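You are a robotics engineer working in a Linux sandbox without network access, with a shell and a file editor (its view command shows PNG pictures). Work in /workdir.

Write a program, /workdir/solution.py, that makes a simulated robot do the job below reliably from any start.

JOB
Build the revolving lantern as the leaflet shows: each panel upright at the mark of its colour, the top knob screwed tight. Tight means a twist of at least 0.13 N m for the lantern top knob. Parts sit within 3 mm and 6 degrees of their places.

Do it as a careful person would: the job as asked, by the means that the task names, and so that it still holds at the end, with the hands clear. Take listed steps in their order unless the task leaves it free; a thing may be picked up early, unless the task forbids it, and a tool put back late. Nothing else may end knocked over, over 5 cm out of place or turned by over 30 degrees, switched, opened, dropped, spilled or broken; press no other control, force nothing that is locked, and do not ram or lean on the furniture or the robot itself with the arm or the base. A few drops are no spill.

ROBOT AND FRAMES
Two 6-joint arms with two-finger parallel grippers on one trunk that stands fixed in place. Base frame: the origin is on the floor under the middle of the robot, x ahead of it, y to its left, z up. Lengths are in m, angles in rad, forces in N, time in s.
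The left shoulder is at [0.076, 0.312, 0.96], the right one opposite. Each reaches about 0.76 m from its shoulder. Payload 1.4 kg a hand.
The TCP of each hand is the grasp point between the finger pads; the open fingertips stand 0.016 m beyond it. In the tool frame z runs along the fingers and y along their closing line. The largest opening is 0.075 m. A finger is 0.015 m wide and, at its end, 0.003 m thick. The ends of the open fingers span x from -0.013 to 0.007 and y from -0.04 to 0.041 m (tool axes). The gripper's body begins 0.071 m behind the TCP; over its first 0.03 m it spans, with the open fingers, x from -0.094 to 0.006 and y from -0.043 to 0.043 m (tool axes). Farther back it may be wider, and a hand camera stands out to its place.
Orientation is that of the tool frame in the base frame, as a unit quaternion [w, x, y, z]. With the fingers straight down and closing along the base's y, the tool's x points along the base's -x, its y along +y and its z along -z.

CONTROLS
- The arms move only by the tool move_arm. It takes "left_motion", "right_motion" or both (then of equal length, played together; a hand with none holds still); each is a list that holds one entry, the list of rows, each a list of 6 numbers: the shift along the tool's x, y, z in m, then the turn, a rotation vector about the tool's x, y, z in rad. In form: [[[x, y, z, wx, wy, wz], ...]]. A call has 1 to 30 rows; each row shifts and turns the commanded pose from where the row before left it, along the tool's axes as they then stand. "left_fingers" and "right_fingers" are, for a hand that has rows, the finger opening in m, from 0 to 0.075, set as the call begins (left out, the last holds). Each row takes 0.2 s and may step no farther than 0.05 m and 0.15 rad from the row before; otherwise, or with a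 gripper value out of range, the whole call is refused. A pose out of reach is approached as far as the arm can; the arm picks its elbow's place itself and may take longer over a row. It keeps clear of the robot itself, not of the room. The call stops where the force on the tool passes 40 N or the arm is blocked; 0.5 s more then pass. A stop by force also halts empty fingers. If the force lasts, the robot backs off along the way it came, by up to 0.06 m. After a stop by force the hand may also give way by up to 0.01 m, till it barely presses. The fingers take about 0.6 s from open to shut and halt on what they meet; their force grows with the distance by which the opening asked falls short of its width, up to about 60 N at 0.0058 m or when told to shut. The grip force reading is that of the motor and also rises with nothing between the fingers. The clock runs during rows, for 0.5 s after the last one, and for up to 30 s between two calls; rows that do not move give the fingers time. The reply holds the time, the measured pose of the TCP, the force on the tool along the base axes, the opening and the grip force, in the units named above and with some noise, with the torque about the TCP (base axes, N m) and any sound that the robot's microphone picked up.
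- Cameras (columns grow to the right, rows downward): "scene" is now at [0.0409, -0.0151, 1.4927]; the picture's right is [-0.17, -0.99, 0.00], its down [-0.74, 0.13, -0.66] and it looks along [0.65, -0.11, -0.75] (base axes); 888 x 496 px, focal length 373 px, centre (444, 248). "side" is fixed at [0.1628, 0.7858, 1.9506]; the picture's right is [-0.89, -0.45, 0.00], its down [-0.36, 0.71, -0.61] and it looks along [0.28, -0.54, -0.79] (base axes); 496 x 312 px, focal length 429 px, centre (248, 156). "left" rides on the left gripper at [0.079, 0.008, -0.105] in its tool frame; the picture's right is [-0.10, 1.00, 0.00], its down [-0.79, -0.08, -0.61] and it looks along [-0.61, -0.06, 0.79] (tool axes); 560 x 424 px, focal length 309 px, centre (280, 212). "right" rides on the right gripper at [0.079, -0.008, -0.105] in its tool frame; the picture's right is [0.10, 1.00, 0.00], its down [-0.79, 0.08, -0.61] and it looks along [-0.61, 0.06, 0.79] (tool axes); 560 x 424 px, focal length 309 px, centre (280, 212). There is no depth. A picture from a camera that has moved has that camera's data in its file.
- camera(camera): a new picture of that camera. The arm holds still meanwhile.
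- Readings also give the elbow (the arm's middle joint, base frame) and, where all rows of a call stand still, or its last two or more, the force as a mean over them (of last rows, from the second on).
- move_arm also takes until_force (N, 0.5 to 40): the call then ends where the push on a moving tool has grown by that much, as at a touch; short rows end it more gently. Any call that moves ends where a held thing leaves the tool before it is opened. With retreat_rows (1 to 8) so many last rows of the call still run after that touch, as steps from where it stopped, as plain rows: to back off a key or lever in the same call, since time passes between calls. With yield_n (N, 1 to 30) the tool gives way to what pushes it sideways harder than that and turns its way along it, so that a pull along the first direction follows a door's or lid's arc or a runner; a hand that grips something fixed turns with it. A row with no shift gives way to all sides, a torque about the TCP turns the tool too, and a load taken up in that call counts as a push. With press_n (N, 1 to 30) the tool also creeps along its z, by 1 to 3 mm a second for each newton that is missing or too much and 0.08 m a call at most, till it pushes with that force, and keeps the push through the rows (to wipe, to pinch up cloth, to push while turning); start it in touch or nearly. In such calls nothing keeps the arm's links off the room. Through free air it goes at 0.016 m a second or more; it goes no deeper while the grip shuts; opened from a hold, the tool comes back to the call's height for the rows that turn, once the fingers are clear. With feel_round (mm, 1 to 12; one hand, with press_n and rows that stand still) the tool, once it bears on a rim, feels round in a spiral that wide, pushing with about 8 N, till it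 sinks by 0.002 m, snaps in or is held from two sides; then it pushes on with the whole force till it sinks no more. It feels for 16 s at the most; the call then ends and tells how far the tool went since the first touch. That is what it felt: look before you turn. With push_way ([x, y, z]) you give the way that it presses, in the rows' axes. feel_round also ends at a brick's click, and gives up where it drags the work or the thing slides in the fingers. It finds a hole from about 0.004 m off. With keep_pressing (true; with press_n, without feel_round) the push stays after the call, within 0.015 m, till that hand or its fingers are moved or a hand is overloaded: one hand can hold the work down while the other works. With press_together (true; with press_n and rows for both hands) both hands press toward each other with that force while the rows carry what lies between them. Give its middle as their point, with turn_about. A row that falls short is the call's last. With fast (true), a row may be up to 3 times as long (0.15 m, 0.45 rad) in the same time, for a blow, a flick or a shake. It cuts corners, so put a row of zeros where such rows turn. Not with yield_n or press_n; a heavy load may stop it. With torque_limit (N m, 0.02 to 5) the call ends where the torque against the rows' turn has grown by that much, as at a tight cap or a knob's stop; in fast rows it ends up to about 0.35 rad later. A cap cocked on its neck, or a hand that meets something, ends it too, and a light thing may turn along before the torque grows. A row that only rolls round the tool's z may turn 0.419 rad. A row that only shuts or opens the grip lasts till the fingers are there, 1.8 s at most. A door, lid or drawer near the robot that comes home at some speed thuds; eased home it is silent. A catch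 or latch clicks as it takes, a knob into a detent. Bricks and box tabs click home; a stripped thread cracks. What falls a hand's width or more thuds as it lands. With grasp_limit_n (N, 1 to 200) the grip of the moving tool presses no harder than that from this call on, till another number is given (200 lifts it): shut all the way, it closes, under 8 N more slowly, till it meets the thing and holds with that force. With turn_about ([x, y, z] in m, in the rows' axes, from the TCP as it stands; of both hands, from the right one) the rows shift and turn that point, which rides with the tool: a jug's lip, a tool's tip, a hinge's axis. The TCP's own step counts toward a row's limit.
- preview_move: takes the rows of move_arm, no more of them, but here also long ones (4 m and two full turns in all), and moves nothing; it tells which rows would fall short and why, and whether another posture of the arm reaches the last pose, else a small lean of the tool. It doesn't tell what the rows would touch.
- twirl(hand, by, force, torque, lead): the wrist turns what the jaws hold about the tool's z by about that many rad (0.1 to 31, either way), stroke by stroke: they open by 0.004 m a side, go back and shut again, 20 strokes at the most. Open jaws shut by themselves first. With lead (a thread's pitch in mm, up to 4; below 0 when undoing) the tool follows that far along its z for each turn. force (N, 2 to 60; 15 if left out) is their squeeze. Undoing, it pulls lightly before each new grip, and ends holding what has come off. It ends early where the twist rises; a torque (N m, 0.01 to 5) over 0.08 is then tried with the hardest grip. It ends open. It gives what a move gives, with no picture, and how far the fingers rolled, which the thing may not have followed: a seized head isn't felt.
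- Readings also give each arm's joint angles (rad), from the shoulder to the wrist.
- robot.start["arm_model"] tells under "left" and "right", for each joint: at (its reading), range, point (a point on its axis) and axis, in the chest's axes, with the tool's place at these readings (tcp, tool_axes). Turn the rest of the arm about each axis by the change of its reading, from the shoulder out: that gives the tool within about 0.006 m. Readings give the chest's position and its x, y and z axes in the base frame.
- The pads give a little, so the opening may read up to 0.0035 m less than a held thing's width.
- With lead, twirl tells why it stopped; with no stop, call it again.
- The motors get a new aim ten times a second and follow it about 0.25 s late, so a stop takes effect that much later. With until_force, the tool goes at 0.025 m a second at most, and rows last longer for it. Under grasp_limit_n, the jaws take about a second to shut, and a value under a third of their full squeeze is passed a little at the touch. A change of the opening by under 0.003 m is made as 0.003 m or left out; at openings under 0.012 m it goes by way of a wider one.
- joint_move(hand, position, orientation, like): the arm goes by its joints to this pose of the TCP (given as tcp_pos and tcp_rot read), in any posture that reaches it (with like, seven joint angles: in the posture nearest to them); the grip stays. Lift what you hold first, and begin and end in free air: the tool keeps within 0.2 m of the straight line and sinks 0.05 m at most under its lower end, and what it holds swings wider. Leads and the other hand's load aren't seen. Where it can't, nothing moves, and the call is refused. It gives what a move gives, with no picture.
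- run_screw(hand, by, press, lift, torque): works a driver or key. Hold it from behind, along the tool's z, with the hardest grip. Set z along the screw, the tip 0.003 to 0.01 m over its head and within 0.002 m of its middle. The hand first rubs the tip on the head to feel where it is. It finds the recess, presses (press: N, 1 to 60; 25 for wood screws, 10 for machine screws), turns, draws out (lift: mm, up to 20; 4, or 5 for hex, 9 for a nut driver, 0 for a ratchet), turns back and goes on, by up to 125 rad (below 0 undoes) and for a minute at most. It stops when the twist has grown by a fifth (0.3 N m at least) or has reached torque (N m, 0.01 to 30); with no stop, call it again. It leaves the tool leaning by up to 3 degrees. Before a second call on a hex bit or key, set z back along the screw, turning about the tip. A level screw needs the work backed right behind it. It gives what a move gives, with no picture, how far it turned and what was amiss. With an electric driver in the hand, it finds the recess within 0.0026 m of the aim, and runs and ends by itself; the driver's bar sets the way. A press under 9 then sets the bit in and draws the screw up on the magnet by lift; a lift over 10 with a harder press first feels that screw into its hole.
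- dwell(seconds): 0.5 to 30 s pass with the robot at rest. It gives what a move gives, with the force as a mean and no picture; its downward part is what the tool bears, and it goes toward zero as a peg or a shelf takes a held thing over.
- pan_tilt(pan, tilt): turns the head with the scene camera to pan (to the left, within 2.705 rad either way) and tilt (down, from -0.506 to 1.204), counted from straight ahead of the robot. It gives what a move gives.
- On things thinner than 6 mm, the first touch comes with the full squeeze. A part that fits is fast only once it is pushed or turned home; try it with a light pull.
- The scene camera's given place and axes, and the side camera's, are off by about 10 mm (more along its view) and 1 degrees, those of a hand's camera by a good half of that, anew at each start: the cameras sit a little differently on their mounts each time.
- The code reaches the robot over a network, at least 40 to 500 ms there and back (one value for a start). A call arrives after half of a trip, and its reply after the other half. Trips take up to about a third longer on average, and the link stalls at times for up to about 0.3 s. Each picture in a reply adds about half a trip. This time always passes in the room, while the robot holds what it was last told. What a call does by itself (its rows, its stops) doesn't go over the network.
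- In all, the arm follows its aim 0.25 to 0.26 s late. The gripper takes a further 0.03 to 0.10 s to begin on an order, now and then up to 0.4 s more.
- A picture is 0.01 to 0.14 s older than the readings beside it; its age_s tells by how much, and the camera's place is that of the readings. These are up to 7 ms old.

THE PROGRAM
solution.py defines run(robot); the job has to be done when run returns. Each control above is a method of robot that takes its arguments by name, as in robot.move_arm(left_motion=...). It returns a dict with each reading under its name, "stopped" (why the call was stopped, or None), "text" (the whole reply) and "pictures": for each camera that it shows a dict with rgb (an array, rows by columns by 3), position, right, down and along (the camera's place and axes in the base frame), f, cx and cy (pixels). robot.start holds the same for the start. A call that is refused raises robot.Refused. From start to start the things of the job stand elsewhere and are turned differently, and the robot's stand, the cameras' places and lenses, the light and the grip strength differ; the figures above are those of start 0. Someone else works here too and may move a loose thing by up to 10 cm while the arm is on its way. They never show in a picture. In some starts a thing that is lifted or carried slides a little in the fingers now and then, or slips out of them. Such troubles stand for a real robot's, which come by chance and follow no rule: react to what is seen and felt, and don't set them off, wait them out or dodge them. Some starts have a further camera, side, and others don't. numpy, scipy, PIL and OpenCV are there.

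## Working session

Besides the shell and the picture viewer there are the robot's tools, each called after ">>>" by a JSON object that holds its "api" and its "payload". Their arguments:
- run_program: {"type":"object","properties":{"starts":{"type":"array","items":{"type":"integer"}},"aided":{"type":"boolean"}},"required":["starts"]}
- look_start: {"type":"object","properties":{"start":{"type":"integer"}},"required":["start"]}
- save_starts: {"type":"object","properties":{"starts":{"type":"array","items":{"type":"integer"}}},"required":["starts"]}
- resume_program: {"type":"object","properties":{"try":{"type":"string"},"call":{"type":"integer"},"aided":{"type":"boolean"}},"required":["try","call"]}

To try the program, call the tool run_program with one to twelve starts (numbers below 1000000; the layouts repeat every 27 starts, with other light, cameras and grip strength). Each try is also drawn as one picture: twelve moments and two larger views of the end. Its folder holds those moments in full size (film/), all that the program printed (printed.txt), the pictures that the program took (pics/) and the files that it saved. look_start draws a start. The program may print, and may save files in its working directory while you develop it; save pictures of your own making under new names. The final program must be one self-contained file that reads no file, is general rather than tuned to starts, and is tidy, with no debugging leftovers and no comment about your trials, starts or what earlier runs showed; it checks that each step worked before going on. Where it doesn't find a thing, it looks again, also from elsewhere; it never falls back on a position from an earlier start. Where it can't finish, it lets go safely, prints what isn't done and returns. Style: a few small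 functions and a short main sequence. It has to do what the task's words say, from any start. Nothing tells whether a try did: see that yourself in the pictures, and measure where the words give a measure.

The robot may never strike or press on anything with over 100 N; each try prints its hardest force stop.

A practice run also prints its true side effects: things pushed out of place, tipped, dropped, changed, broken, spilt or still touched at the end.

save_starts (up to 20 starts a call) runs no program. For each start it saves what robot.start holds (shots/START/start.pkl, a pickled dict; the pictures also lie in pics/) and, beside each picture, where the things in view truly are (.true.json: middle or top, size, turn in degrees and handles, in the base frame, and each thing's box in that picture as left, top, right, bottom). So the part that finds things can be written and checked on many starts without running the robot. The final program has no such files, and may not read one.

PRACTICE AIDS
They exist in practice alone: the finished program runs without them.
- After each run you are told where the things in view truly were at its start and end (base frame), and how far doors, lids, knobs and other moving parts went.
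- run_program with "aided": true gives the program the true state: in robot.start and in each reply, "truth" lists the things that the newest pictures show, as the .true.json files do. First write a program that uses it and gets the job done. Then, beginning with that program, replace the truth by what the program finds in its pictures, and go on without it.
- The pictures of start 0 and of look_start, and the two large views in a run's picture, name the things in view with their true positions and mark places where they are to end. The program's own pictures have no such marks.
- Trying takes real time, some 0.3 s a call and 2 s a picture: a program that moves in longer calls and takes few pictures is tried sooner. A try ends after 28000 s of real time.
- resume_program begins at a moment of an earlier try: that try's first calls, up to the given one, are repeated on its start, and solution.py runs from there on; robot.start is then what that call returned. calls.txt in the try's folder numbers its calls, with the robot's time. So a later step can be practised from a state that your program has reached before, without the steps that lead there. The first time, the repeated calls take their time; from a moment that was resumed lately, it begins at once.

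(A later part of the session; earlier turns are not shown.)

>>> {"api": "run_program", "payload": {"starts": [35,30,33,44], "aided": true}}

```text
start 35: the program ran to its end; ended at 638 s after 338 calls; force stops 0; side effects: none; picture: runs/029_start35/film.png
truly, at the start (base frame, m): lantern base middle [0.468, 0.061, 0.83], turned 98.0 degrees; battery tea light middle [0.613, 0.155, 0.755], turned 71.0 degrees; paper fish drum middle [0.617, -0.139, 0.774], turned -108.0 degrees; grooved post middle [0.425, 0.516, 0.824], turned -92.0 degrees; grooved post middle [0.424, 0.468, 0.824], turned -92.0 degrees; grooved post middle [0.422, 0.42, 0.824], turned -92.0 degrees; grooved post middle [0.421, 0.372, 0.824], turned -92.0 degrees; carp panel middle [0.52, -0.263, 0.805], turned -91.0 degrees; moon panel middle [0.37, -0.259, 0.805], turned -91.0 degrees; lotus panel middle [0.466, -0.261, 0.805], turned -91.0 degrees; boat panel middle [0.42, -0.26, 0.805], turned -91.0 degrees; lantern roof middle [0.59, 0.3, 0.752], turned 159.0 degrees; lantern top knob middle [0.462, -0.151, 0.753], turned -94.0 degrees; post block middle [0.423, 0.444, 0.752], turned -92.0 degrees; slotted block middle [0.443, -0.261, 0.753], turned -91.0 degrees
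truly, at the end (base frame, m): lantern base middle [0.348, -0.046, 0.83], turned 61.0 degrees; battery tea light middle [0.613, 0.155, 0.755], turned 71.0 degrees; paper fish drum middle [0.617, -0.139, 0.774], turned -108.0 degrees; grooved post middle [0.425, 0.516, 0.824], turned -92.0 degrees; grooved post middle [0.424, 0.468, 0.824], turned -92.0 degrees; grooved post middle [0.422, 0.42, 0.824], turned -92.0 degrees; grooved post middle [0.421, 0.372, 0.824], turned -92.0 degrees; carp panel middle [0.52, -0.263, 0.805], turned -91.0 degrees; moon panel middle [0.37, -0.259, 0.805], turned -91.0 degrees; lotus panel middle [0.466, -0.261, 0.805], turned -91.0 degrees; boat panel middle [0.42, -0.26, 0.805], turned -91.0 degrees; lantern roof middle [0.59, 0.3, 0.752], turned 159.0 degrees; lantern top knob middle [0.348, -0.046, 0.924], turned 177.0 degrees; post block middle [0.423, 0.444, 0.752], turned -92.0 degrees
0.347, -0.045, 0.83], 67.0, 0) (-177.0, 168.0, 184.0, 201.0)
 more 609 [ -0.3   0.4 187.9] roll -1.648 lag 0.061 F [-1.5 -0.5  4.3] T [-0.32  0.22  0.4 ] Troll 0.34 w 0.0246 58.0 | 
 more 610 [ -0.9  -0.9 188. ] roll -1.611 lag 0.050 F [-0.2 -0.6  5.1] T [-0.08  0.16  0.42] Troll 0.39 w 0.0246 57.7 | 
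 more 612 [ -1.1  -1.3 187.8] roll -1.589 lag 0.057 F [-1.2 -1.   4.3] T [-0.2   0.15  0.45] Troll 0.38 w 0.0246 57.9 | 
   seen True 0.96 knob 0.67 z 168.4 [ 0.3461 -0.0354] 64.6 TRUE ([0.348, -0.046, 0.83], 63.0, 0) (179.0, 168.0, 184.0, 201.0)
 more 613 [ -0.3   0.1 187.7] roll -1.558 lag 0.056 F [-1.6 -2.4  4.9] T [-0.24  0.21  0.38] Troll 0.25 w 0.0246 58.6 | 
 more 614 [ -0.5   0.  187.6] roll -1.523 lag 0.052 F [-1.1 -2.   5.2] T [-0.19  0.22  0.39] Troll 0.29 w 0.0246 58.0 | 
 more 616 [ -0.5   0.  187.5] roll -1.494 lag 0.053 F [-1.1 -1.9  4.7] T [-0.17  0.16  0.39] Troll 0.30 w 0.0246 57.6 | 
   seen True 0.95 knob 0.67 z 168.4 [ 0.3464 -0.036 ] 63.8 TRUE ([0.348, -0.047, 0.83], 62.0, 0) (178.0, 168.0, 184.0, 201.0)
 more 617 [ -0.    0.2 187.4] roll -1.454 lag 0.043 F [0.9 0.6 7.4] T [-0.19  0.23  0.32] Troll 0.37 w 0.0246 58.0 | 
 more 618 [ -0.2   0.2 187.3] roll -1.426 lag 0.044 F [1.3 0.6 5.8] T [-0.24  0.19  0.36] Troll 0.42 w 0.0246 58.3 | 
 more 620 [ -0.1   0.4 187.2] roll -1.391 lag 0.039 F [-2.6 -1.2  5.2] T [-0.18  0.08  0.24] Troll 0.12 w 0.0246 58.1 | 
   seen True 0.95 knob 0.61 z 168.4 [ 0.3465 -0.0358] 63.7 TRUE ([0.348, -0.047, 0.83], 62.0, 0) (178.0, 168.0, 184.0, 201.0)
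 more 621 [  0.    0.6 187.1] roll -1.359 lag 0.036 F [-1.7 -0.3  5. ] T [-0.2   0.14  0.23] Troll 0.16 w 0.0246 57.7 | 
 more 622 [  0.1   0.8 187. ] roll -1.331 lag 0.038 F [-2.3 -0.8  5.5] T [-0.22  0.13  0.25] Troll 0.15 w 0.0242 58.4 | 
 more 624 [  0.2   1.  187. ] roll -1.304 lag 0.040 F [-2.1 -1.8  4.6] T [-0.21  0.05  0.3 ] Troll 0.18 w 0.0242 58.1 | 
   seen True 0.95 knob 0.66 z 168.3 [ 0.3466 -0.0353] 63.6 TRUE ([0.348, -0.047, 0.83], 62.0, 0) (178.0, 168.0, 184.0, 201.0)
 more 625 [  0.4   1.1 186.9] roll -1.276 lag 0.042 F [-1.1  0.2  6.3] T [-0.2   0.07  0.25] Troll 0.21 w 0.0242 57.5 | 
open 628 [ -0.2   1.1 188.2] roll -1.259 lag 0.022 F [1.8 3.3 1.4] T [-0.01  0.03  0.05] Troll 0.19 w 0.0472 0.0 | 
   seen True 0.91 knob 0.64 z 168.6 [ 0.3477 -0.036 ] 62.5 TRUE ([0.348, -0.046, 0.83], 61.0, 0) (177.0, 168.0, 184.0, 201.0)
   seen True 0.86 knob 0.54 z 169.0 [ 0.3465 -0.0356] 62.7 TRUE ([0.348, -0.046, 0.83], 61.0, 0) (177.0, 168.0, 184.0, 201.0)

start 30: the program ran to its end; ended at 611 s after 327 calls; force stops 0; side effects: none; picture: runs/029_start30/film.png
truly, at the start (base frame, m): lantern base middle [0.559, 0.107, 0.83], turned 151.0 degrees; battery tea light middle [0.47, 0.451, 0.755], turned 83.0 degrees; paper fish drum middle [0.653, -0.161, 0.774], turned -27.0 degrees; grooved post middle [0.372, 0.404, 0.824], turned -89.0 degrees; grooved post middle [0.373, 0.356, 0.824], turned -89.0 degrees; grooved post middle [0.373, 0.308, 0.824], turned -89.0 degrees; grooved post middle [0.374, 0.26, 0.824], turned -89.0 degrees; carp panel middle [0.523, -0.261, 0.805], turned -72.0 degrees; moon panel middle [0.38, -0.306, 0.805], turned -72.0 degrees; lotus panel middle [0.472, -0.277, 0.805], turned -72.0 degrees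; boat panel middle [0.428, -0.291, 0.805], turned -72.0 degrees; lantern roof middle [0.594, 0.34, 0.752], turned 90.0 degrees; lantern top knob middle [0.522, -0.072, 0.753], turned -172.0 degrees; post block middle [0.373, 0.332, 0.752], turned -89.0 degrees; slotted block middle [0.45, -0.284, 0.753], turned -72.0 degrees
truly, at the end (base frame, m): lantern base middle [0.385, -0.053, 0.83], turned 150.0 degrees; battery tea light middle [0.47, 0.451, 0.755], turned 83.0 degrees; paper fish drum middle [0.653, -0.161, 0.774], turned -27.0 degrees; grooved post middle [0.372, 0.404, 0.824], turned -89.0 degrees; grooved post middle [0.373, 0.356, 0.824], turned -89.0 degrees; grooved post middle [0.373, 0.308, 0.824], turned -89.0 degrees; grooved post middle [0.374, 0.26, 0.824], turned -89.0 degrees; carp panel middle [0.523, -0.261, 0.805], turned -72.0 degrees; moon panel middle [0.38, -0.306, 0.805], turned -72.0 degrees; lotus panel middle [0.472, -0.277, 0.805], turned -72.0 degrees; boat panel middle [0.428, -0.291, 0.805], turned -72.0 degrees; lantern roof middle [0.594, 0.34, 0.752], turned 90.0 degrees; lantern top knob middle [0.385, -0.053, 0.924], turned 25.0 degrees; post block middle [0.373, 0.332, 0.752], turned -89.0 degrees; slotted block middle [0.45, -0.284, 0.753], turned -72.0 degrees
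4, 0.83], 162.0, 0) (37.0, 168.0, 184.0, 201.0)
 more 582 [  0.3  -0.3 187.5] roll -1.618 lag 0.055 F [-1.6 -0.7  4.1] T [-0.18  0.18  0.36] Troll 0.29 w 0.0241 57.0 | 
 more 583 [ -0.3  -1.1 187.3] roll -1.597 lag 0.064 F [-1.3 -1.3  5.4] T [-0.18  0.13  0.33] Troll 0.25 w 0.0241 57.1 | 
 more 584 [ -0.8  -1.4 187. ] roll -1.566 lag 0.062 F [-1.8 -0.8  3.8] T [-0.25  0.1   0.36] Troll 0.28 w 0.0241 57.0 | 
   seen True 0.94 knob 0.76 z 168.3 [ 0.3817 -0.0626] 157.2 TRUE ([0.383, -0.053, 0.83], 160.0, 0) (35.0, 168.0, 184.0, 201.0)
 more 586 [  0.7  -0.1 187. ] roll -1.543 lag 0.069 F [-1.6 -2.9  4. ] T [-0.19  0.13  0.44] Troll 0.30 w 0.0241 57.6 | 
 more 587 [  0.1  -0.4 187.2] roll -1.508 lag 0.064 F [-2.4 -1.5  3.2] T [-0.15  0.1   0.39] Troll 0.27 w 0.0241 56.5 | 
 more 589 [  0.2  -0.1 187.3] roll -1.483 lag 0.067 F [-2.6 -2.   3.8] T [-0.21  0.07  0.4 ] Troll 0.26 w 0.0241 57.1 | 
   seen True 0.96 knob 0.74 z 168.3 [ 0.3836 -0.0627] 154.2 TRUE ([0.384, -0.053, 0.83], 157.0, 1) (32.0, 168.0, 185.0, 201.0)
 more 590 [  0.5  -0.3 187. ] roll -1.454 lag 0.067 F [-2.3 -1.2  3.9] T [-0.17  0.11  0.41] Troll 0.30 w 0.0241 57.2 | 
 more 592 [  0.1  -0.5 187.1] roll -1.424 lag 0.066 F [-1.2 -1.2  3.8] T [-0.17  0.08  0.44] Troll 0.37 w 0.0245 56.7 | 
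 more 593 [ -0.1  -0.5 187.1] roll -1.390 lag 0.063 F [-3.6 -1.8  3.2] T [-0.13  0.11  0.4 ] Troll 0.22 w 0.0245 57.0 | 
   seen True 0.94 knob 0.74 z 168.3 [ 0.3855 -0.0625] 150.5 TRUE ([0.385, -0.053, 0.83], 153.0, 1) (28.0, 168.0, 185.0, 201.0)
 more 595 [  0.8   0.1 186.9] roll -1.367 lag 0.069 F [0.5 0.8 5.5] T [-0.19  0.17  0.48] Troll 0.52 w 0.0245 56.8 | 
 more 596 [  0.8   0.2 186.9] roll -1.338 lag 0.069 F [-1.   0.6  4.9] T [-0.3   0.07  0.39] Troll 0.36 w 0.0245 56.7 | 
 more 597 [  0.9   0.4 186.7] roll -1.308 lag 0.069 F [-0.8 -1.5  3.2] T [-0.21  0.07  0.42] Troll 0.36 w 0.0245 56.6 | 
   seen True 0.91 knob 0.72 z 168.2 [ 0.3854 -0.0626] 149.7 TRUE ([0.385, -0.053, 0.83], 152.0, 1) (27.0, 168.0, 185.0, 201.0)
 more 599 [  0.5  -0.  186.7] roll -1.276 lag 0.064 F [-2.3 -0.4  4. ] T [-0.23  0.08  0.42] Troll 0.32 w 0.0245 57.5 | 
open 602 [  0.6   1.6 189.7] roll -1.242 lag 0.024 F [-1.7 -2.2 -0.9] T [-0.05 -0.09  0.07] Troll -0.04 w 0.0466 0.0 | 
   seen True 0.89 knob 0.72 z 168.4 [ 0.3841 -0.064 ] 147.2 TRUE ([0.385, -0.053, 0.83], 150.0, 0) (25.0, 168.0, 184.0, 201.0)
   seen True 0.86 knob 0.59 z 168.8 [ 0.3849 -0.0636] 147.4 TRUE ([0.385, -0.053, 0.83], 150.0, 0) (25.0, 168.0, 184.0, 201.0)

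start 33: the program ran to its end; ended at 1057 s after 596 calls; force stops 0; side effects: ln roof is still touched; picture: runs/029_start33/film.png
truly, at the start (base frame, m): lantern base middle [0.452, 0.004, 0.83], turned -174.0 degrees; battery tea light middle [0.587, 0.103, 0.755], turned -19.0 degrees; paper fish drum middle [0.673, 0.029, 0.774], turned -174.0 degrees; grooved post middle [0.458, 0.324, 0.824], turned -76.0 degrees; grooved post middle [0.469, 0.278, 0.824], turned -76.0 degrees; grooved post middle [0.481, 0.231, 0.824], turned -76.0 degrees; grooved post middle [0.492, 0.185, 0.824], turned -76.0 degrees; carp panel middle [0.536, -0.265, 0.805], turned -76.0 degrees; moon panel middle [0.391, -0.302, 0.805], turned -76.0 degrees; lotus panel middle [0.484, -0.278, 0.805], turned -76.0 degrees; boat panel middle [0.439, -0.289, 0.805], turned -76.0 degrees; lantern roof middle [0.666, 0.269, 0.752], turned -37.0 degrees; lantern top knob middle [0.623, -0.134, 0.753], turned -141.0 degrees; post block middle [0.475, 0.255, 0.752], turned -76.0 degrees; slotted block middle [0.461, -0.284, 0.753], turned -76.0 degrees
truly, at the end (base frame, m): lantern base middle [0.38, -0.061, 0.83], turned 175.0 degrees; battery tea light middle [0.383, -0.036, 0.773], turned -132.0 degrees; paper fish drum middle [0.38, -0.061, 0.836], turned -144.0 degrees; grooved post middle [0.329, 0.0, 0.824], turned -95.0 degrees; grooved post middle [0.441, -0.01, 0.824], turned -95.0 degrees; grooved post middle [0.431, -0.121, 0.824], turned 175.0 degrees; grooved post middle [0.32, -0.111, 0.824], turned 175.0 degrees; carp panel middle [0.386, -0.004, 0.823], turned -5.0 degrees; moon panel middle [0.325, -0.055, 0.823], turned 84.0 degrees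; lotus panel middle [0.375, -0.116, 0.823], turned -5.0 degrees; boat panel middle [0.436, -0.066, 0.823], turned 84.0 degrees; lantern roof middle [0.657, 0.27, 0.755], turned -37.0 degrees; lantern top knob middle [0.384, -0.496, 0.756], turned -177.0 degrees; post block middle [0.475, 0.255, 0.752], turned -76.0 degrees; lantern leaflet middle [0.902, 0.04, 0.873], turned -87.0 degrees; slotted block middle [0.46, -0.284, 0.753], turned -76.0 degrees
 [ 2.4 -4.6 -4.8] miss [  2.6   4.7 164.    0.1  -0.3   0.6] []
  sight 0.91 0.88 slid [ 0.1 -0.  -0.3 -0.  -0.   0. ] base [-0.1  0.2  0.3] miss [ -0.6   0.6 141.2  -0.6  -0.4   0.1] []
  poke 134 [ -0.4   0.4 139.1] 6 [  0.3   0.3 128.8  -0.3  -0.2   0.1]
  sight 0.9 0.9 slid [-0.1 -0.  -0.1 -0.  -0.1  0. ] base [-0.3  0.9 -0.1] miss [ -0.5   0.  127.5  -0.2  -0.2   0.2] []
  poke 120 [ -0.3  -0.7 123.5] 6 [  0.6  -1.4 112.7  -0.3  -0.3   0.2]
  sight 0.89 0.94 slid [-0.1  0.  -0.1 -0.   0.1 -0. ] base [ 1.4  0.4 -0.3] miss [-0.4 -0.4 93.  -0.1 -0.2  0.1] []
  down [ 0.4 -0.5  2.2  0.3 -0.  -0. ]
  sight 0.88 0.91 slid [ 0.5  0.1  2.2  0.2 -0.1  0.2] base [-0.1  2.4  1.2] miss [ 0.2  0.5  0.2  0.1  0.2 -0.2] []
  TRUE base [0.38, -0.061, 0.83] 175.0 0 [  0. 180.]
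  TRUE blue [-56.   0.] -90.0 0 [ 24. 143.]
== blue: call 527, 929 s, cpu 148
 [base 0.84/361 2] [stand 0.96/68 1] [rack 0.84/117 7] [roof 0.98/117 2] [knob 0.92/14 9]
 reach red right tilt 30 change [-0.7  0.1 -1.6 -0.9 -0.2  0.4] 0.89
  sight 0.86 0.84 slid [ 1.1 -0.  -0.1  0.   0.3 -0.1] base [-3.6 -4.4  2.1] miss [  0.7   2.2 154.    0.2   0.8  -0. ] []
  sight 0.89 0.86 slid [-0.1  0.   0.  -0.   0.1 -0. ] base [-1.1  2.  -0.2] miss [  2.7  -0.1 138.3   0.6  -0.2   0.3] []
  sight 0.85 0.87 slid [ 0.3 -0.  -0.2 -0.  -0.1 -0. ] base [ 1.4 -1.2 -0.5] miss [ -1.    1.1 144.    0.   -0.   -0.2] []
  poke 134 [  0.   -0.5 138.5] 6 [ -0.2  -0.  128.6  -0.1   0.    0.1]
  sight 0.89 0.85 slid [ 0.2 -0.   0.5  0.3  0.1  0. ] base [-1.3  0.5  0. ] miss [  0.3  -1.6 128.   -0.4  -0.    0.5] []
  poke 120 [ -0.1   0.3 123. ] 6 [ -0.9  -0.3 112.    0.    0.   -0. ]
  sight 0.87 0.88 slid [-1.   0.  -0.5 -0.3  0.1 -0. ] base [0.5 0.1 0.6] miss [-1.1  0.1 91.7  0.3  0.  -0.2] []
  down [ 0.5  0.1  0.3 -0.2 -0.2 -0. ]
  sight 0.9 0.92 slid [ 1.5  1.   0.2  0.  -0.2 -0.1] base [ 2.5 -1.2  0.5] miss [-1.3 -1.  -0.1 -0.   0.2  0.1] []
  TRUE base [0.38, -0.061, 0.83] 175.0 0 [  0. 180.]
  TRUE red [ -1. -57.] -180.0 0 [ 24. 143.]
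== red: call 581, 1016 s, cpu 166
 [base 0.82/377 2] [stand 0.96/68 1] [rack 0.95/73 6] [roof 0.98/117 1] [knob 0.92/14 9]
 reach roof left tilt 35 change [ 0.5  0.5  2.7 -0.4  0.1 -0.1] 0.92
Trying again: the left arm finds no free way.
Trying again: the left arm finds no free way.
Trying again: the left arm finds no free way.
Trying again: the left arm finds no free way.
Trying again: the left arm finds no free way.
  TRUE base [0.38, -0.061, 0.83] 175.0 0 [  0. 180.]
FAILED roof

start 44: the program ran to its end; ended at 1130 s after 559 calls; force stops 0; side effects: ln roof is still touched; picture: runs/029_start44/film.png
truly, at the start (base frame, m): lantern base middle [0.498, -0.049, 0.83], turned -111.0 degrees; battery tea light middle [0.56, 0.348, 0.755], turned -94.0 degrees; paper fish drum middle [0.667, -0.115, 0.774], turned 156.0 degrees; grooved post middle [0.445, 0.274, 0.824], turned -82.0 degrees; grooved post middle [0.451, 0.226, 0.824], turned -82.0 degrees; grooved post middle [0.458, 0.179, 0.824], turned -82.0 degrees; grooved post middle [0.465, 0.131, 0.824], turned -82.0 degrees; carp panel middle [0.616, -0.369, 0.805], turned -81.0 degrees; moon panel middle [0.468, -0.393, 0.805], turned -81.0 degrees; lotus panel middle [0.563, -0.378, 0.805], turned -81.0 degrees; boat panel middle [0.518, -0.385, 0.805], turned -81.0 degrees; lantern roof middle [0.686, 0.312, 0.752], turned -17.0 degrees; lantern top knob middle [0.568, -0.194, 0.753], turned 119.0 degrees; slotted block middle [0.541, -0.381, 0.753], turned -81.0 degrees; post block middle [0.455, 0.203, 0.752], turned -82.0 degrees
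truly, at the end (base frame, m): lantern base middle [0.385, -0.089, 0.83], turned -101.0 degrees; battery tea light middle [0.359, -0.083, 0.773], turned 162.0 degrees; paper fish drum middle [0.385, -0.088, 0.836], turned -125.0 degrees; grooved post middle [0.319, -0.133, 0.824], turned -100.0 degrees; grooved post middle [0.341, -0.023, 0.824], turned -101.0 degrees; grooved post middle [0.451, -0.044, 0.824], turned -101.0 degrees; grooved post middle [0.429, -0.154, 0.824], turned -11.0 degrees; carp panel middle [0.33, -0.077, 0.823], turned 78.0 degrees; moon panel middle [0.375, -0.143, 0.823], turned -11.0 degrees; lotus panel middle [0.44, -0.099, 0.823], turned 78.0 degrees; boat panel middle [0.396, -0.033, 0.823], turned -11.0 degrees; lantern roof middle [0.677, 0.312, 0.757], turned -11.0 degrees; lantern top knob middle [0.36, -0.498, 0.756], turned -174.0 degrees; post block middle [0.454, 0.203, 0.752], turned -82.0 degrees; lantern leaflet middle [0.901, 0.002, 0.873], turned -87.0 degrees
.1] miss [ -0.4  -0.7 143.   -0.3   0.1   0.2] []
  poke 134 [  0.3  -0.2 139.3] 3.5 [  0.3   0.3 129.8   0.3  -0.1   0. ]
  sight 0.85 0.87 slid [-0.2  0.1  0.4 -0.2  0.   0. ] base [-1.3 -0.7 -0.2] miss [ -1.    0.5 126.2   1.   -0.1  -0.9] []
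  sight 0.87 0.83 slid [-0.3 -0.1  0.7  0.4  0.2  0.1] base [ 0.3  1.2 -0.6] miss [ -0.6  -1.2 127.2  -0.2   0.2  -0.1] []
  poke 120 [ -0.3   0.8 124.2] 6 [  0.6   0.2 112.9   0.   -0.1  -0. ]
  sight 0.85 0.89 slid [ 0.2 -0.  -0.6 -0.  -0.  -0. ] base [-0.6 -0.6 -0.1] miss [-0.7  0.2 93.3 -0.1 -0.3  0.1] []
  down [ 1.2 -0.2  0.4 -0.1 -0.2  0.1]
  sight 0.88 0.94 slid [ 0.7 -1.   0.6 -0.1 -0.2 -0. ] base [-0.8 -4.   1. ] miss [-1.  -0.6  0.2 -0.2  0.1  0. ] []
  TRUE base [0.385, -0.089, 0.83] -101.0 0 [  0. 180.]
  TRUE blue [-57.   0.] 90.0 0 [ 24. 143.]
== blue: call 491, 997 s, cpu 177
 [base 0.86/395 3] [stand 0.94/77 4] [rack 0.89/130 6] [roof 0.99/121 1] [knob 0.90/16 3]
 reach red right tilt 45 change [-1.6  0.4 -1.  -0.3 -0.1  0.5] 0.87
  sight 0.89 0.89 slid [ 3.2  0.1 -1.8  0.2 -0.7 -0.1] base [-5.1 -1.6 -2.1] miss [  1.4  -0.7 157.5  -0.9  -1.2   0.6] []
  sight 0.87 0.85 slid [ 0.4 -0.1 -0.5 -0.   0.1 -0. ] base [-0.1  1.4  0.8] miss [ -1.3  -1.8 140.3  -0.1   0.2   0.7] []
  sight 0.87 0.86 slid [-0.1  0.  -0.2 -0.1 -0.2  0. ] base [ 1.3 -0.7  0.2] miss [ -0.6   0.1 141.5   0.3   0.1   0.1] []
  poke 134 [ -0.3   0.  139.2] 6 [ -0.3   0.5 129.2   0.2   0.   -0.2]
  sight 0.85 0.86 slid [ 0.2 -0.  -0.  -0.   0.2  0. ] base [-0.4  1.  -0.2] miss [ -1.2  -0.3 128.   -0.4   0.3   0.2] []
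  poke 120 [  0.2   0.7 123.2] 8.5 [  0.6   0.7 112.1  -0.    0.   -0.1]
  sight 0.89 0.92 slid [ 0.1  0.   0.2 -0.2  0.4  0. ] base [-3.2 -1.3 -1.1] miss [-0.2  0.4 97.3  0.9 -0.  -1.2] []
  down [-0.  -1.3  1.1  0.1 -0.3 -0.3]
  sight 0.9 0.92 slid [-0.2 -1.1  1.5 -0.   0.   0.8] base [ 2.8 -1.1 -0. ] miss [-0.6  1.  -0.4  0.  -0.  -0.8] []
  TRUE base [0.385, -0.089, 0.83] -101.0 0 [  0. 180.]
  TRUE red [ -1. -56.] 179.0 0 [ 24. 143.]
== red: call 546, 1091 s, cpu 190
 [base 0.82/383 5] [stand 0.94/77 4] [rack 0.96/77 11] [roof 0.99/121 1] [knob 0.89/16 3]
 reach roof left tilt 40 change [ 3.5  1.8  4.4 -0.1  0.1 -0.1] 0.96
Trying again: the left arm finds no free way.
Trying again: the left arm finds no free way.
Trying again: the left arm finds no free way.
Trying again: the left arm finds no free way.
Trying again: the left arm finds no free way.
  TRUE base [0.385, -0.089, 0.83] -101.0 0 [  0. 180.]
FAILED roof
```

```bash
cd /workdir; ls runs | tail -5; sed -n '/== round/,$p' runs/029_start35/printed.txt | cut -c1-200 | head -120
```

```text
028_start44
029_start30
029_start33
029_start35
029_start44
== round: call 113, 284 s, cpu 45
   seen True 0.92 knob 0.71 z 174.1 [ 0.3451 -0.0328] 87.8 TRUE ([0.346, -0.043, 0.83], 86.0, 0) (-158.0, 174.0, 190.0, 207.0)
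shut 291 [ -0.4   0.  186. ] roll -1.898 lag 0.000 F [0.8 1.1 0.7] T [-0.12  0.   -0.03] Troll 0.03 w 0.025 12.7 | 
 seg 292 [ -1.4  -0.3 185.3] roll -1.248 lag 0.003 F [-5.5 -5.6  0.5] T [0.03 0.11 0.12] Troll -0.21 w 0.025 12.5 | 
   seen True 0.95 knob 0.66 z 174.1 [ 0.3453 -0.0332] 87.6 TRUE ([0.346, -0.043, 0.83], 86.0, 0) (165.0, 174.0, 190.0, 207.0)
 seg 295 [ -0.7   0.7 185.6] roll -0.522 lag 0.013 F [-0.1  0.  -0.3] T [-0.06  0.14  0.06] Troll 0.06 w 0.025 12.6 | 
   seen True 0.87 knob 0.88 z 174.0 [ 0.3462 -0.0333] 87.8 TRUE ([0.346, -0.043, 0.83], 86.0, 0) (121.0, 174.0, 190.0, 207.0)
 seg 297 [ -0.5   0.8 185.3] roll 0.075 lag 0.008 F [-1.9 -0.7  0.8] T [0.02 0.03 0.04] Troll 0.01 w 0.025 12.1 | 
   seen True 0.93 knob 0.67 z 174.0 [ 0.3467 -0.034 ] 87.7 TRUE ([0.346, -0.043, 0.83], 86.0, 0) (83.0, 174.0, 190.0, 207.0)
 seg 299 [  0.3   0.5 185. ] roll 0.664 lag 0.010 F [-6.1 -2.1 -0.5] T [-0.03 -0.09 -0.02] Troll 0.07 w 0.025 13.4 | 
   seen True 0.96 knob 0.67 z 174.0 [ 0.3465 -0.0348] 87.6 TRUE ([0.346, -0.043, 0.83], 86.0, 0) (46.0, 174.0, 190.0, 207.0)
 seg 301 [  1.2   0.2 185.5] roll 1.284 lag 0.008 F [6.3 5.5 3. ] T [-0.02  0.11  0.1 ] Troll -0.26 w 0.025 12.9 | 
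   seen True 0.92 knob 0.66 z 174.0 [ 0.3467 -0.0347] 87.7 TRUE ([0.346, -0.043, 0.83], 86.0, 0) (9.0, 173.0, 190.0, 206.0)
 seg 303 [  0.8  -0.2 184.5] roll 1.937 lag 0.011 F [2.9 1.6 2.4] T [-0.04 -0.07  0.07] Troll -0.07 w 0.025 13.0 | 
   seen True 0.92 knob 0.72 z 174.0 [ 0.3459 -0.035 ] 87.8 TRUE ([0.346, -0.043, 0.83], 86.0, 0) (-28.0, 173.0, 190.0, 206.0)
open 305 [  0.    0.2 184.8] roll 1.937 lag 0.011 F [1.4 1.8 0.7] T [0.03 0.05 0.03] Troll -0.05 w 0.0472 0.1 | 
   seen True 0.91 knob 0.71 z 174.0 [ 0.3447 -0.0326] 87.9 TRUE ([0.346, -0.043, 0.83], 86.0, 0) (-28.0, 173.0, 190.0, 206.0)
shut 317 [ -0.3   0.5 187.7] roll -1.893 lag -0.003 F [0.9 0.2 0.5] T [ 0.13 -0.03  0.02] Troll 0.04 w 0.025 10.3 | 
 seg 322 [ -1.7   1.2 187.1] roll -0.043 lag 0.009 F [4.6 2.3 3. ] T [0.15 0.1  0.07] Troll 0.14 w 0.025 10.1 | 
   seen True 0.92 knob 0.68 z 173.9 [ 0.347  -0.0341] 87.7 TRUE ([0.346, -0.044, 0.83], 86.0, 0) (-140.0, 173.0, 190.0, 206.0)
 seg 326 [  2.5   0.3 187.1] roll 1.941 lag 0.006 F [3.6 2.6 3. ] T [-0.07 -0.15  0.08] Troll -0.10 w 0.025 10.2 | 
   seen True 0.95 knob 0.69 z 173.7 [ 0.3452 -0.0344] 87.7 TRUE ([0.346, -0.043, 0.83], 86.0, 0) (100.0, 173.0, 189.0, 206.0)
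open 328 [ -0.9  -0.6 185.7] roll 1.945 lag 0.002 F [ 1.1 -0.2 -0.2] T [0.02 0.07 0.02] Troll -0.02 w 0.0472 0.0 | 
   seen True 0.92 knob 0.66 z 173.5 [ 0.3445 -0.0328] 88.0 TRUE ([0.346, -0.044, 0.83], 86.0, 0) (100.0, 173.0, 189.0, 206.0)
shut 340 [ -1.2  -0.7 189.1] roll -1.897 lag -0.002 F [-3.5 -3.8  0. ] T [ 0.03 -0.14  0.01] Troll -0.20 w 0.025 10.6 | 
 seg 344 [ -1.9   1.7 188.3] roll -0.042 lag 0.008 F [2.1 0.4 0.9] T [0.1  0.14 0.09] Troll 0.14 w 0.025 10.8 | 
   seen True 0.91 knob 0.63 z 173.3 [ 0.3468 -0.0334] 87.7 TRUE ([0.346, -0.044, 0.83], 86.0, 0) (-12.0, 172.0, 189.0, 205.0)
 seg 348 [  2.4  -0.  187.7] roll 1.942 lag 0.007 F [1.1 0.9 0. ] T [-0.08 -0.12  0.11] Troll 0.05 w 0.025 10.8 | 
   seen True 0.94 knob 0.68 z 173.0 [ 0.3456 -0.0356] 87.6 TRUE ([0.346, -0.044, 0.83], 86.0, 0) (-132.0, 172.0, 189.0, 205.0)
open 350 [  0.3   0.3 187.5] roll 1.940 lag 0.009 F [-0.7  0.3  1.2] T [0.03 0.07 0.06] Troll 0.09 w 0.0468 0.1 | 
   seen True 0.93 knob 0.69 z 172.9 [ 0.3451 -0.0334] 87.8 TRUE ([0.346, -0.044, 0.83], 86.0, 0) (-132.0, 172.0, 189.0, 205.0)
shut 362 [ -0.3   0.1 187.4] roll -1.899 lag -0.000 F [-0.4 -0.6 -0.8] T [-0.1  -0.03 -0.02] Troll -0.05 w 0.0246 11.2 | 
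 seg 366 [ -1.6   2.6 186.7] roll -0.042 lag 0.005 F [-8.9 -7.8 -0.4] T [ 0.02 -0.04  0.04] Troll 0.00 w 0.0246 11.4 | 
   seen True 0.92 knob 0.70 z 172.8 [ 0.3459 -0.0343] 87.6 TRUE ([0.346, -0.044, 0.83], 86.0, 0) (116.0, 172.0, 188.0, 205.0)
 seg 370 [  2.4  -0.7 187.2] roll 1.935 lag 0.010 F [6.5 5.6 2.9] T [-0.12  0.1   0.11] Troll -0.23 w 0.0246 10.8 | 
   seen True 0.93 knob 0.67 z 172.4 [ 0.3459 -0.0365] 87.6 TRUE ([0.346, -0.044, 0.83], 86.0, 0) (-3.0, 171.0, 188.0, 204.0)
open 372 [  0.1   0.  186.7] roll 1.937 lag 0.008 F [1.1 2.  1.1] T [0.02 0.1  0.04] Troll -0.03 w 0.0468 0.0 | 
   seen True 0.92 knob 0.68 z 172.3 [ 0.3451 -0.0329] 87.8 TRUE ([0.346, -0.044, 0.83], 86.0, 0) (-3.0, 171.0, 188.0, 204.0)
shut 384 [ -0.5  -0.1 188.6] roll -1.899 lag -0.002 F [ 0.5 -0.2 -0.3] T [ 0.    0.   -0.01] Troll -0.01 w 0.025 11.6 | 
 seg 388 [ -2.    2.7 187.7] roll -0.045 lag 0.008 F [-7.8 -5.8 -0.3] T [-0.13 -0.19  0.01] Troll -0.06 w 0.025 11.6 | 
   seen True 0.91 knob 0.67 z 172.1 [ 0.3457 -0.034 ] 87.6 TRUE ([0.346, -0.044, 0.83], 86.0, 0) (-115.0, 171.0, 188.0, 204.0)
 seg 393 [  3.5   0.2 187.5] roll 1.934 lag 0.013 F [-1.3 -1.6  0.8] T [ 0.04 -0.21  0.11] Troll 0.18 w 0.025 11.4 | 
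   seen True 0.93 knob 0.58 z 171.9 [ 0.3453 -0.035 ] 87.7 TRUE ([0.346, -0.044, 0.83], 86.0, 0) (126.0, 171.0, 187.0, 204.0)
open 394 [ -0.   -0.8 188.2] roll 1.944 lag 0.002 F [0.9 1.2 0.5] T [0.06 0.08 0.02] Troll -0.03 w 0.0468 0.0 | 
   seen True 0.92 knob 0.68 z 171.7 [ 0.344  -0.0319] 88.0 TRUE ([0.346, -0.044, 0.83], 86.0, 0) (126.0, 171.0, 187.0, 204.0)
shut 406 [ -0.7   0.9 188.8] roll -1.891 lag -0.003 F [0.1 0.5 0.1] T [0. 0. 0.] Troll 0.02 w 0.0246 10.7 | 
 seg 410 [ -0.9  -0.3 188.2] roll -0.042 lag 0.007 F [2.3 2.7 0.6] T [-0.07  0.    0.07] Troll 0.06 w 0.0246 11.2 | 
   seen True 0.91 knob 0.69 z 171.6 [ 0.3461 -0.0336] 87.5 TRUE ([0.346, -0.044, 0.83], 86.0, 0) (14.0, 170.0, 187.0, 203.0)
 seg 415 [  0.8  -0.5 187.6] roll 1.936 lag 0.011 F [2.4 1.2 3.6] T [-0.03 -0.13  0.07] Troll -0.05 w 0.0246 10.6 | 
   seen True 0.93 knob 0.62 z 171.4 [ 0.3448 -0.035 ] 87.6 TRUE ([0.346, -0.044, 0.83], 86.0, 0) (-105.0, 170.0, 187.0, 203.0)
open 416 [ -2.6  -0.8 186.4] roll 1.945 lag 0.002 F [-1.8 -0.3  0.4] T [-0.01  0.04  0.  ] Troll 0.08 w 0.0468 0.0 | 
   seen True 0.93 knob 0.73 z 171.3 [ 0.345  -0.0333] 87.8 TRUE ([0.346, -0.044, 0.83], 86.0, 0) (-105.0, 170.0, 187.0, 203.0)
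shut 428 [ -0.3  -0.2 188.3] roll -1.897 lag -0.002 F [1.  0.6 0.4] T [-0.01  0.01  0.02] Troll 0.06 w 0.025 12.5 | 
 seg 431 [ -1.4   0.2 188.2] roll -1.253 lag 0.008 F [1.6 2.7 1. ] T [0.03 0.01 0.02] Troll 0.14 w 0.025 12.3 | 
   seen True 0.95 knob 0.65 z 171.1 [ 0.3453 -0.0332] 87.6 TRUE ([0.346, -0.044, 0.83], 86.0, 0) (-141.0, 170.0, 186.0, 203.0)
 seg 433 [ -0.5   1.2 188.1] roll -0.516 lag 0.004 F [0.8 1.3 3.3] T [-0.02  0.06  0.1 ] Troll 0.12 w 0.025 12.0 | 
   seen True 0.85 knob 0.71 z 170.8 [ 0.3459 -0.0326] 87.5 TRUE ([0.346, -0.044, 0.83], 86.0, 0) (174.0, 170.0, 186.0, 203.0)
 seg 435 [ -0.2   1.  188.3] roll 0.071 lag 0.009 F [3.6 5.2 2.9] T [-0.02 -0.11  0.09] Troll 0.01 w 0.025 12.1 | 
   seen True 0.93 knob 0.66 z 170.7 [ 0.3464 -0.0335] 87.6 TRUE ([0.346, -0.044, 0.83], 86.0, 0) (137.0, 170.0, 186.0, 203.0)
 seg 437 [  0.6   0.4 187.6] roll 0.662 lag 0.011 F [1.4 2.6 3.8] T [-0.04 -0.13  0.1 ] Troll -0.01 w 0.025 12.2 | 
   seen True 0.94 knob 0.65 z 170.5 [ 0.3468 -0.0348] 87.6 TRUE ([0.346, -0.044, 0.83], 86.0, 0) (100.0, 170.0, 186.0, 203.0)
 seg 440 [  0.7   0.3 187.8] roll 1.278 lag 0.012 F [3.5 1.7 2.9] T [ 0.13 -0.08  0.07] Troll -0.08 w 0.025 12.1 | 
   seen True 0.93 knob 0.66 z 170.4 [ 0.3467 -0.0356] 87.6 TRUE ([0.346, -0.044, 0.83], 86.0, 0) (63.0, 170.0, 186.0, 203.0)
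 seg 442 [  1.8   0.3 187.4] roll 1.942 lag 0.006 F [3.2 2.9 3.7] T [-0.01  0.04  0.11] Troll -0.06 w 0.025 11.9 | 
   seen True 0.92 knob 0.69 z 170.3 [ 0.3456 -0.0351] 87.7 TRUE ([0.346, -0.044, 0.83], 86.0, 0) (25.0, 169.0, 186.0, 202.0)
open 444 [ -0.5  -0.6 187.4] roll 1.939 lag 0.006 F [ 1.1 -0.2  1.3] T [0.02 0.08 0.04] Troll -0.00 w 0.0468 0.1 | 
   seen True 0.92 knob 0.69 z 170.3 [ 0.3449 -0.033 ] 87.8 TRUE ([0.346, -0.044, 0.83], 86.0, 0) (25.0, 169.0, 186.0, 202.0)
shut 458 [ -0.2  -0.3 187.9] roll -1.898 lag -0.002 F [1.2 1.2 0.1] T [-0.01  0.   -0.07] Troll -0.00 w 0.025 13.3 | 
 seg 460 [ -0.9   0.6 187.2] roll -1.249 lag 0.007 F [-3.5 -3.7 -0.4] T [-0.06  0.2   0.09] Troll -0.13 w 0.025 12.1 | 
   seen True 0.95 knob 0.62 z 170.1 [ 0.345  -0.0328] 87.7 TRUE ([0.346, -0.044, 0.83], 86.0, 0) (-11.0, 169.0, 186.0, 202.0)
 seg 462 [ -2.1   0.6 187.8] roll -0.519 lag 0.010 F [-5.2 -4.8 -0.3] T [ 0.07 -0.01  0.06] Troll -0.11 w 0.025 12.6 | 
   seen True 0.86 knob 0.71 z 170.0 [ 0.3462 -0.0339] 87.6 TRUE ([0.346, -0.044, 0.83], 86.0, 0) (-55.0, 169.0, 186.0, 202.0)
 seg 465 [ -0.4   1.4 187.5] roll 0.074 lag 0.007 F [-2.8 -1.5  1.2] T [-0.1  -0.1   0.01] Troll -0.01 w 0.025 12.7 | 
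   seen True 0.93 knob 0.66 z 169.9 [ 0.3462 -0.0345] 87.5 TRUE ([0.346, -0.044, 0.83], 86.0, 0) (-92.0, 169.0, 186.0, 202.0)
 seg 467 [  1.    0.6 187.6] roll 0.670 lag 0.004 F [6.8 6.3 2.8] T [-0.05  0.06  0.08] Troll -0.19 w 0.025 11.8 | 
   seen True 0.95 knob 0.62 z 169.8 [ 0.3468 -0.0348] 87.4 TRUE ([0.346, -0.044, 0.83], 86.0, 0) (-130.0, 169.0, 186.0, 202.0)
 seg 469 [  1.    0.6 187. ] roll 1.285 lag 0.007 F [4.3 2.4 2.5] T [ 0.07 -0.02  0.1 ] Troll -0.10 w 0.025 12.2 | 
   seen True 0.93 knob 0.71 z 169.7 [ 0.3461 -0.036 ] 87.6 TRUE ([0.346, -0.044, 0.83], 86.0, 0) (-167.0, 169.0, 185.0, 202.0)
 seg 471 [  1.6  -0.3 187. ] roll 1.939 lag 0.007 F [4.5 3.1 3.7] T [-0.14 -0.02  0.09] Troll -0.14 w 0.025 12.3 | 
   seen True 0.92 knob 0.67 z 169.7 [ 0.3455 -0.0355] 87.6 TRUE ([0.346, -0.044, 0.83], 86.0, 0) (156.0, 169.0, 185.0, 202.0)
open 473 [  0.6  -0.2 186.9] roll 1.939 lag 0.007 F [1.7 0.7 1.5] T [0.02 0.09 0.05] Troll -0.03 w 0.0472 0.1 | 
   seen True 0.92 knob 0.63 z 169.6 [ 0.345  -0.0334] 87.6 TRUE ([0.346, -0.044, 0.83], 86.0, 0) (156.0, 169.0, 185.0, 202.0)
shut 485 [ -0.6  -0.2 187.7] roll -1.901 lag -0.000 F [3.  3.5 1.7] T [-0.07  0.08 -0.04] Troll 0.15 w 0.025 12.6 | 
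 seg 487 [ -1.    0.5 187.3] roll -1.255 lag 0.012 F [-0.5 -0.1  2.3] T [-0.05 -0.01  0.07] Troll 0.05 w 0.025 12.8 | 
   seen True 0.95 knob 0.64 z 169.4 [ 0.3455 -0.0329] 87.6 TRUE ([0.346, -0.044, 0.83], 86.0, 0) (119.0, 169.0, 185.0, 202.0)
 seg 490 [ -0.7   1.  187.6] roll -0.518 lag 0.010 F [-2.9 -2.2  0.4] T [-0.06  0.03  0.07] Troll -0.03 w 0.025 12.7 | 
   seen True 0.85 knob 0.74 z 169.3 [ 0.3458 -0.0333] 87.5 TRUE ([0.346, -0.044, 0.83], 86.0, 0) (75.0, 169.0, 185.0, 202.0)
 seg 492 [ -0.2   0.9 187.2] roll 0.072 lag 0.010 F [1.1 1.5 0.8] T [ 0.01 -0.08  0.07] Troll 0.05 w 0.025 12.0 | 
   seen True 0.93 knob 0.65 z 169.3 [ 0.3466 -0.0337] 87.5 TRUE ([0.346, -0.044, 0.83], 86.0, 0) (37.0, 168.0, 185.0, 202.0)
 seg 494 [  0.3   0.6 186.9] roll 0.667 lag 0.010 F [-0.8 -1.9  0.7] T [0.14 0.01 0.05] Troll 0.13 w 0.025 12.0 | 
   seen True 0.94 knob 0.65 z 169.1 [ 0.3461 -0.0353] 87.6 TRUE ([0.346, -0.044, 0.83], 86.0, 0) (0.0, 168.0, 185.0, 201.0)
 seg 497 [  1.2  -0.1 186.9] roll 1.284 lag 0.008 F [4.4 4.2 2.7] T [-0.02 -0.05 -0.01] Troll -0.27 w 0.025 12.6 | 
   seen True 0.93 knob 0.68 z 169.1 [ 0.346  -0.0351] 87.6 TRUE ([0.346, -0.044, 0.83], 86.0, 0) (-37.0, 168.0, 185.0, 201.0)
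 seg 499 [  1.4   0.  186.5] roll 1.939 lag 0.010 F [3.  2.5 2.6] T [ 0.   -0.15  0.04] Troll -0.12 w 0.025 12.1 | 
   seen True 0.94 knob 0.63 z 169.0 [ 0.345 -0.035] 87.6 TRUE ([0.346, -0.044, 0.83], 86.0, 0) (-74.0, 168.0, 185.0, 201.0)
open 500 [ -1.4  -0.3 184.4] roll 1.940 lag 0.009 F [1.1 0.2 0.4] T [0.04 0.04 0.05] Troll 0.00 w 0.0472 0.1 | 
   seen True 0.92 knob 0.70 z 169.0 [ 0.3442 -0.0329] 87.9 TRUE ([0.346, -0.044, 0.83], 86.0, 0) (-74.0, 168.0, 185.0, 201.0)
shut 513 [ -0.7  -0.5 188.5] roll -1.896 lag -0.002 F [ 0.7  0.3 -0.9] T [ 0.03  0.   -0.02] Troll 0.00 w 0.025 11.0 | 
 seg 515 [ -1.5   0.3 188. ] roll -1.248 lag 0.005 F [-5.7 -7.3  0.5] T [ 0.03 -0.14  0.11] Troll -0.27 w 0.025 11.3 | 
   seen True 0.95 knob 0.59 z 168.8 [ 0.3446 -0.0331] 87.4 TRUE ([0.346, -0.044, 0.83], 86.0, 0) (-111.0, 168.0, 185.0, 201.0)
 seg 517 [  0.1   0.9 188. ] roll -0.524 lag 0.018 F [-7.1 -6.5 -0.6] T [ 0.03 -0.05  0.14] Troll -0.10 w 0.025 11.2 | 
   seen True 0.84 knob 0.68 z 168.7 [ 0.3451 -0.0335] 87.5 TRUE ([0.346, -0.044, 0.83], 86.0, 0) (-146.0, 168.0, 184.0, 201.0)
 seg 520 [  0.2   0.1 187.6] roll 0.061 lag 0.020 F [0.5 0.3 1.1] T [0.   0.05 0.16] Troll 0.16 w 0.025 9.6 | 
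   seen True 0.93 knob 0.68 z 168.6 [ 0.3462 -0.0342] 86.8 TRUE ([0.346, -0.044, 0.83], 85.0, 0) (-155.0, 168.0, 184.0, 201.0)
 seg 522 [  1.7   1.  186.2] roll 0.653 lag 0.027 F [-2.7 -2.9 -0.9] T [0.14 0.03 0.27] Troll 0.39 w 0.025 10.6 | 
   seen True 0.95 knob 0.63 z 168.5 [ 0.3455 -0.0338] 87.1 TRUE ([0.346, -0.044, 0.83], 85.0, 0) (-159.0, 168.0, 184.0, 201.0)
 seg 525 [  0.1  -0.8 185.4] roll 1.267 lag 0.025 F [2.8 1.6 2.1] T [ 0.06 -0.02  0.09] Troll -0.04 w 0.0246 9.8 | 
   seen True 0.93 knob 0.67 z 168.6 [ 0.346  -0.0352] 87.0 TRUE ([0.346, -0.044, 0.83], 85.0, 0) (-159.0, 168.0, 184.0, 201.0)
 seg 528 [  0.4  -0.1 185.1] roll 1.938 lag 0.011 F [4.3 1.9 3.2] T [-0.03 -0.07  0.14] Troll -0.06 w 0.025 11.1 | 
   seen True 0.94 knob 0.71 z 168.6 [ 0.3444 -0.0345] 87.0 TRUE ([0.346, -0.044, 0.83], 85.0, 0) (-159.0, 168.0, 184.0, 201.0)
open 529 [ -1.7  -0.1 184.2] roll 1.938 lag 0.011 F [2.1 0.2 0.8] T [0.01 0.04 0.05] Troll -0.04 w 0.0468 0.0 | 
   seen True 0.93 knob 0.72 z 168.6 [ 0.3448 -0.0337] 87.1 TRUE ([0.346, -0.044, 0.83], 85.0, 0) (-158.0, 168.0, 184.0, 201.0)
shut 542 [  0.2   0.9 187.5] roll -1.894 lag -0.003 F [-0.8 -1.1  0.8] T [ 0.   -0.02  0.01] Troll -0.05 w 0.025 12.1 | 
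 seg 544 [ -1.5  -0.1 186.4] roll -1.266 lag 0.021 F [-3.4 -3.6  0.4] T [-0.06  0.05  0.26] Troll 0.05 w 0.025 11.6 | 
   seen True 0.96 knob 0.65 z 168.6 [ 0.3449 -0.0335] 86.8 TRUE ([0.346, -0.044, 0.83], 85.0, 0) (-159.0, 168.0, 184.0, 201.0)
 seg 547 [ -1.    1.4 187.1] roll -0.533 lag 0.027 F [4.9 4.2 2. ] T [0.01 0.16 0.19] Troll 0.36 w 0.025 11.4 | 
   seen True 0.86 knob 0.77 z 168.4 [ 0.3456 -0.0334] 86.8 TRUE ([0.346, -0.044, 0.83], 85.0, 0) (-159.0, 168.0, 184.0, 201.0)
 seg 550 [ -0.8   0.8 186. ] roll 0.063 lag 0.018 F [-3.5 -3.3  0.4] T [-0.02  0.03  0.16] Troll 0.18 w 0.0246 10.6 | 
   seen True 0.93 knob 0.62 z 168.5 [ 0.3464 -0.0343] 86.1 TRUE ([0.346, -0.043, 0.83], 85.0, 0) (-159.0, 168.0, 184.0, 201.0)
 seg 552 [  0.7  -0.2 185.6] roll 0.650 lag 0.026 F [3.8 1.8 2.1] T [ 0.04 -0.06  0.22] Troll 0.15 w 0.025 11.5 | 
```

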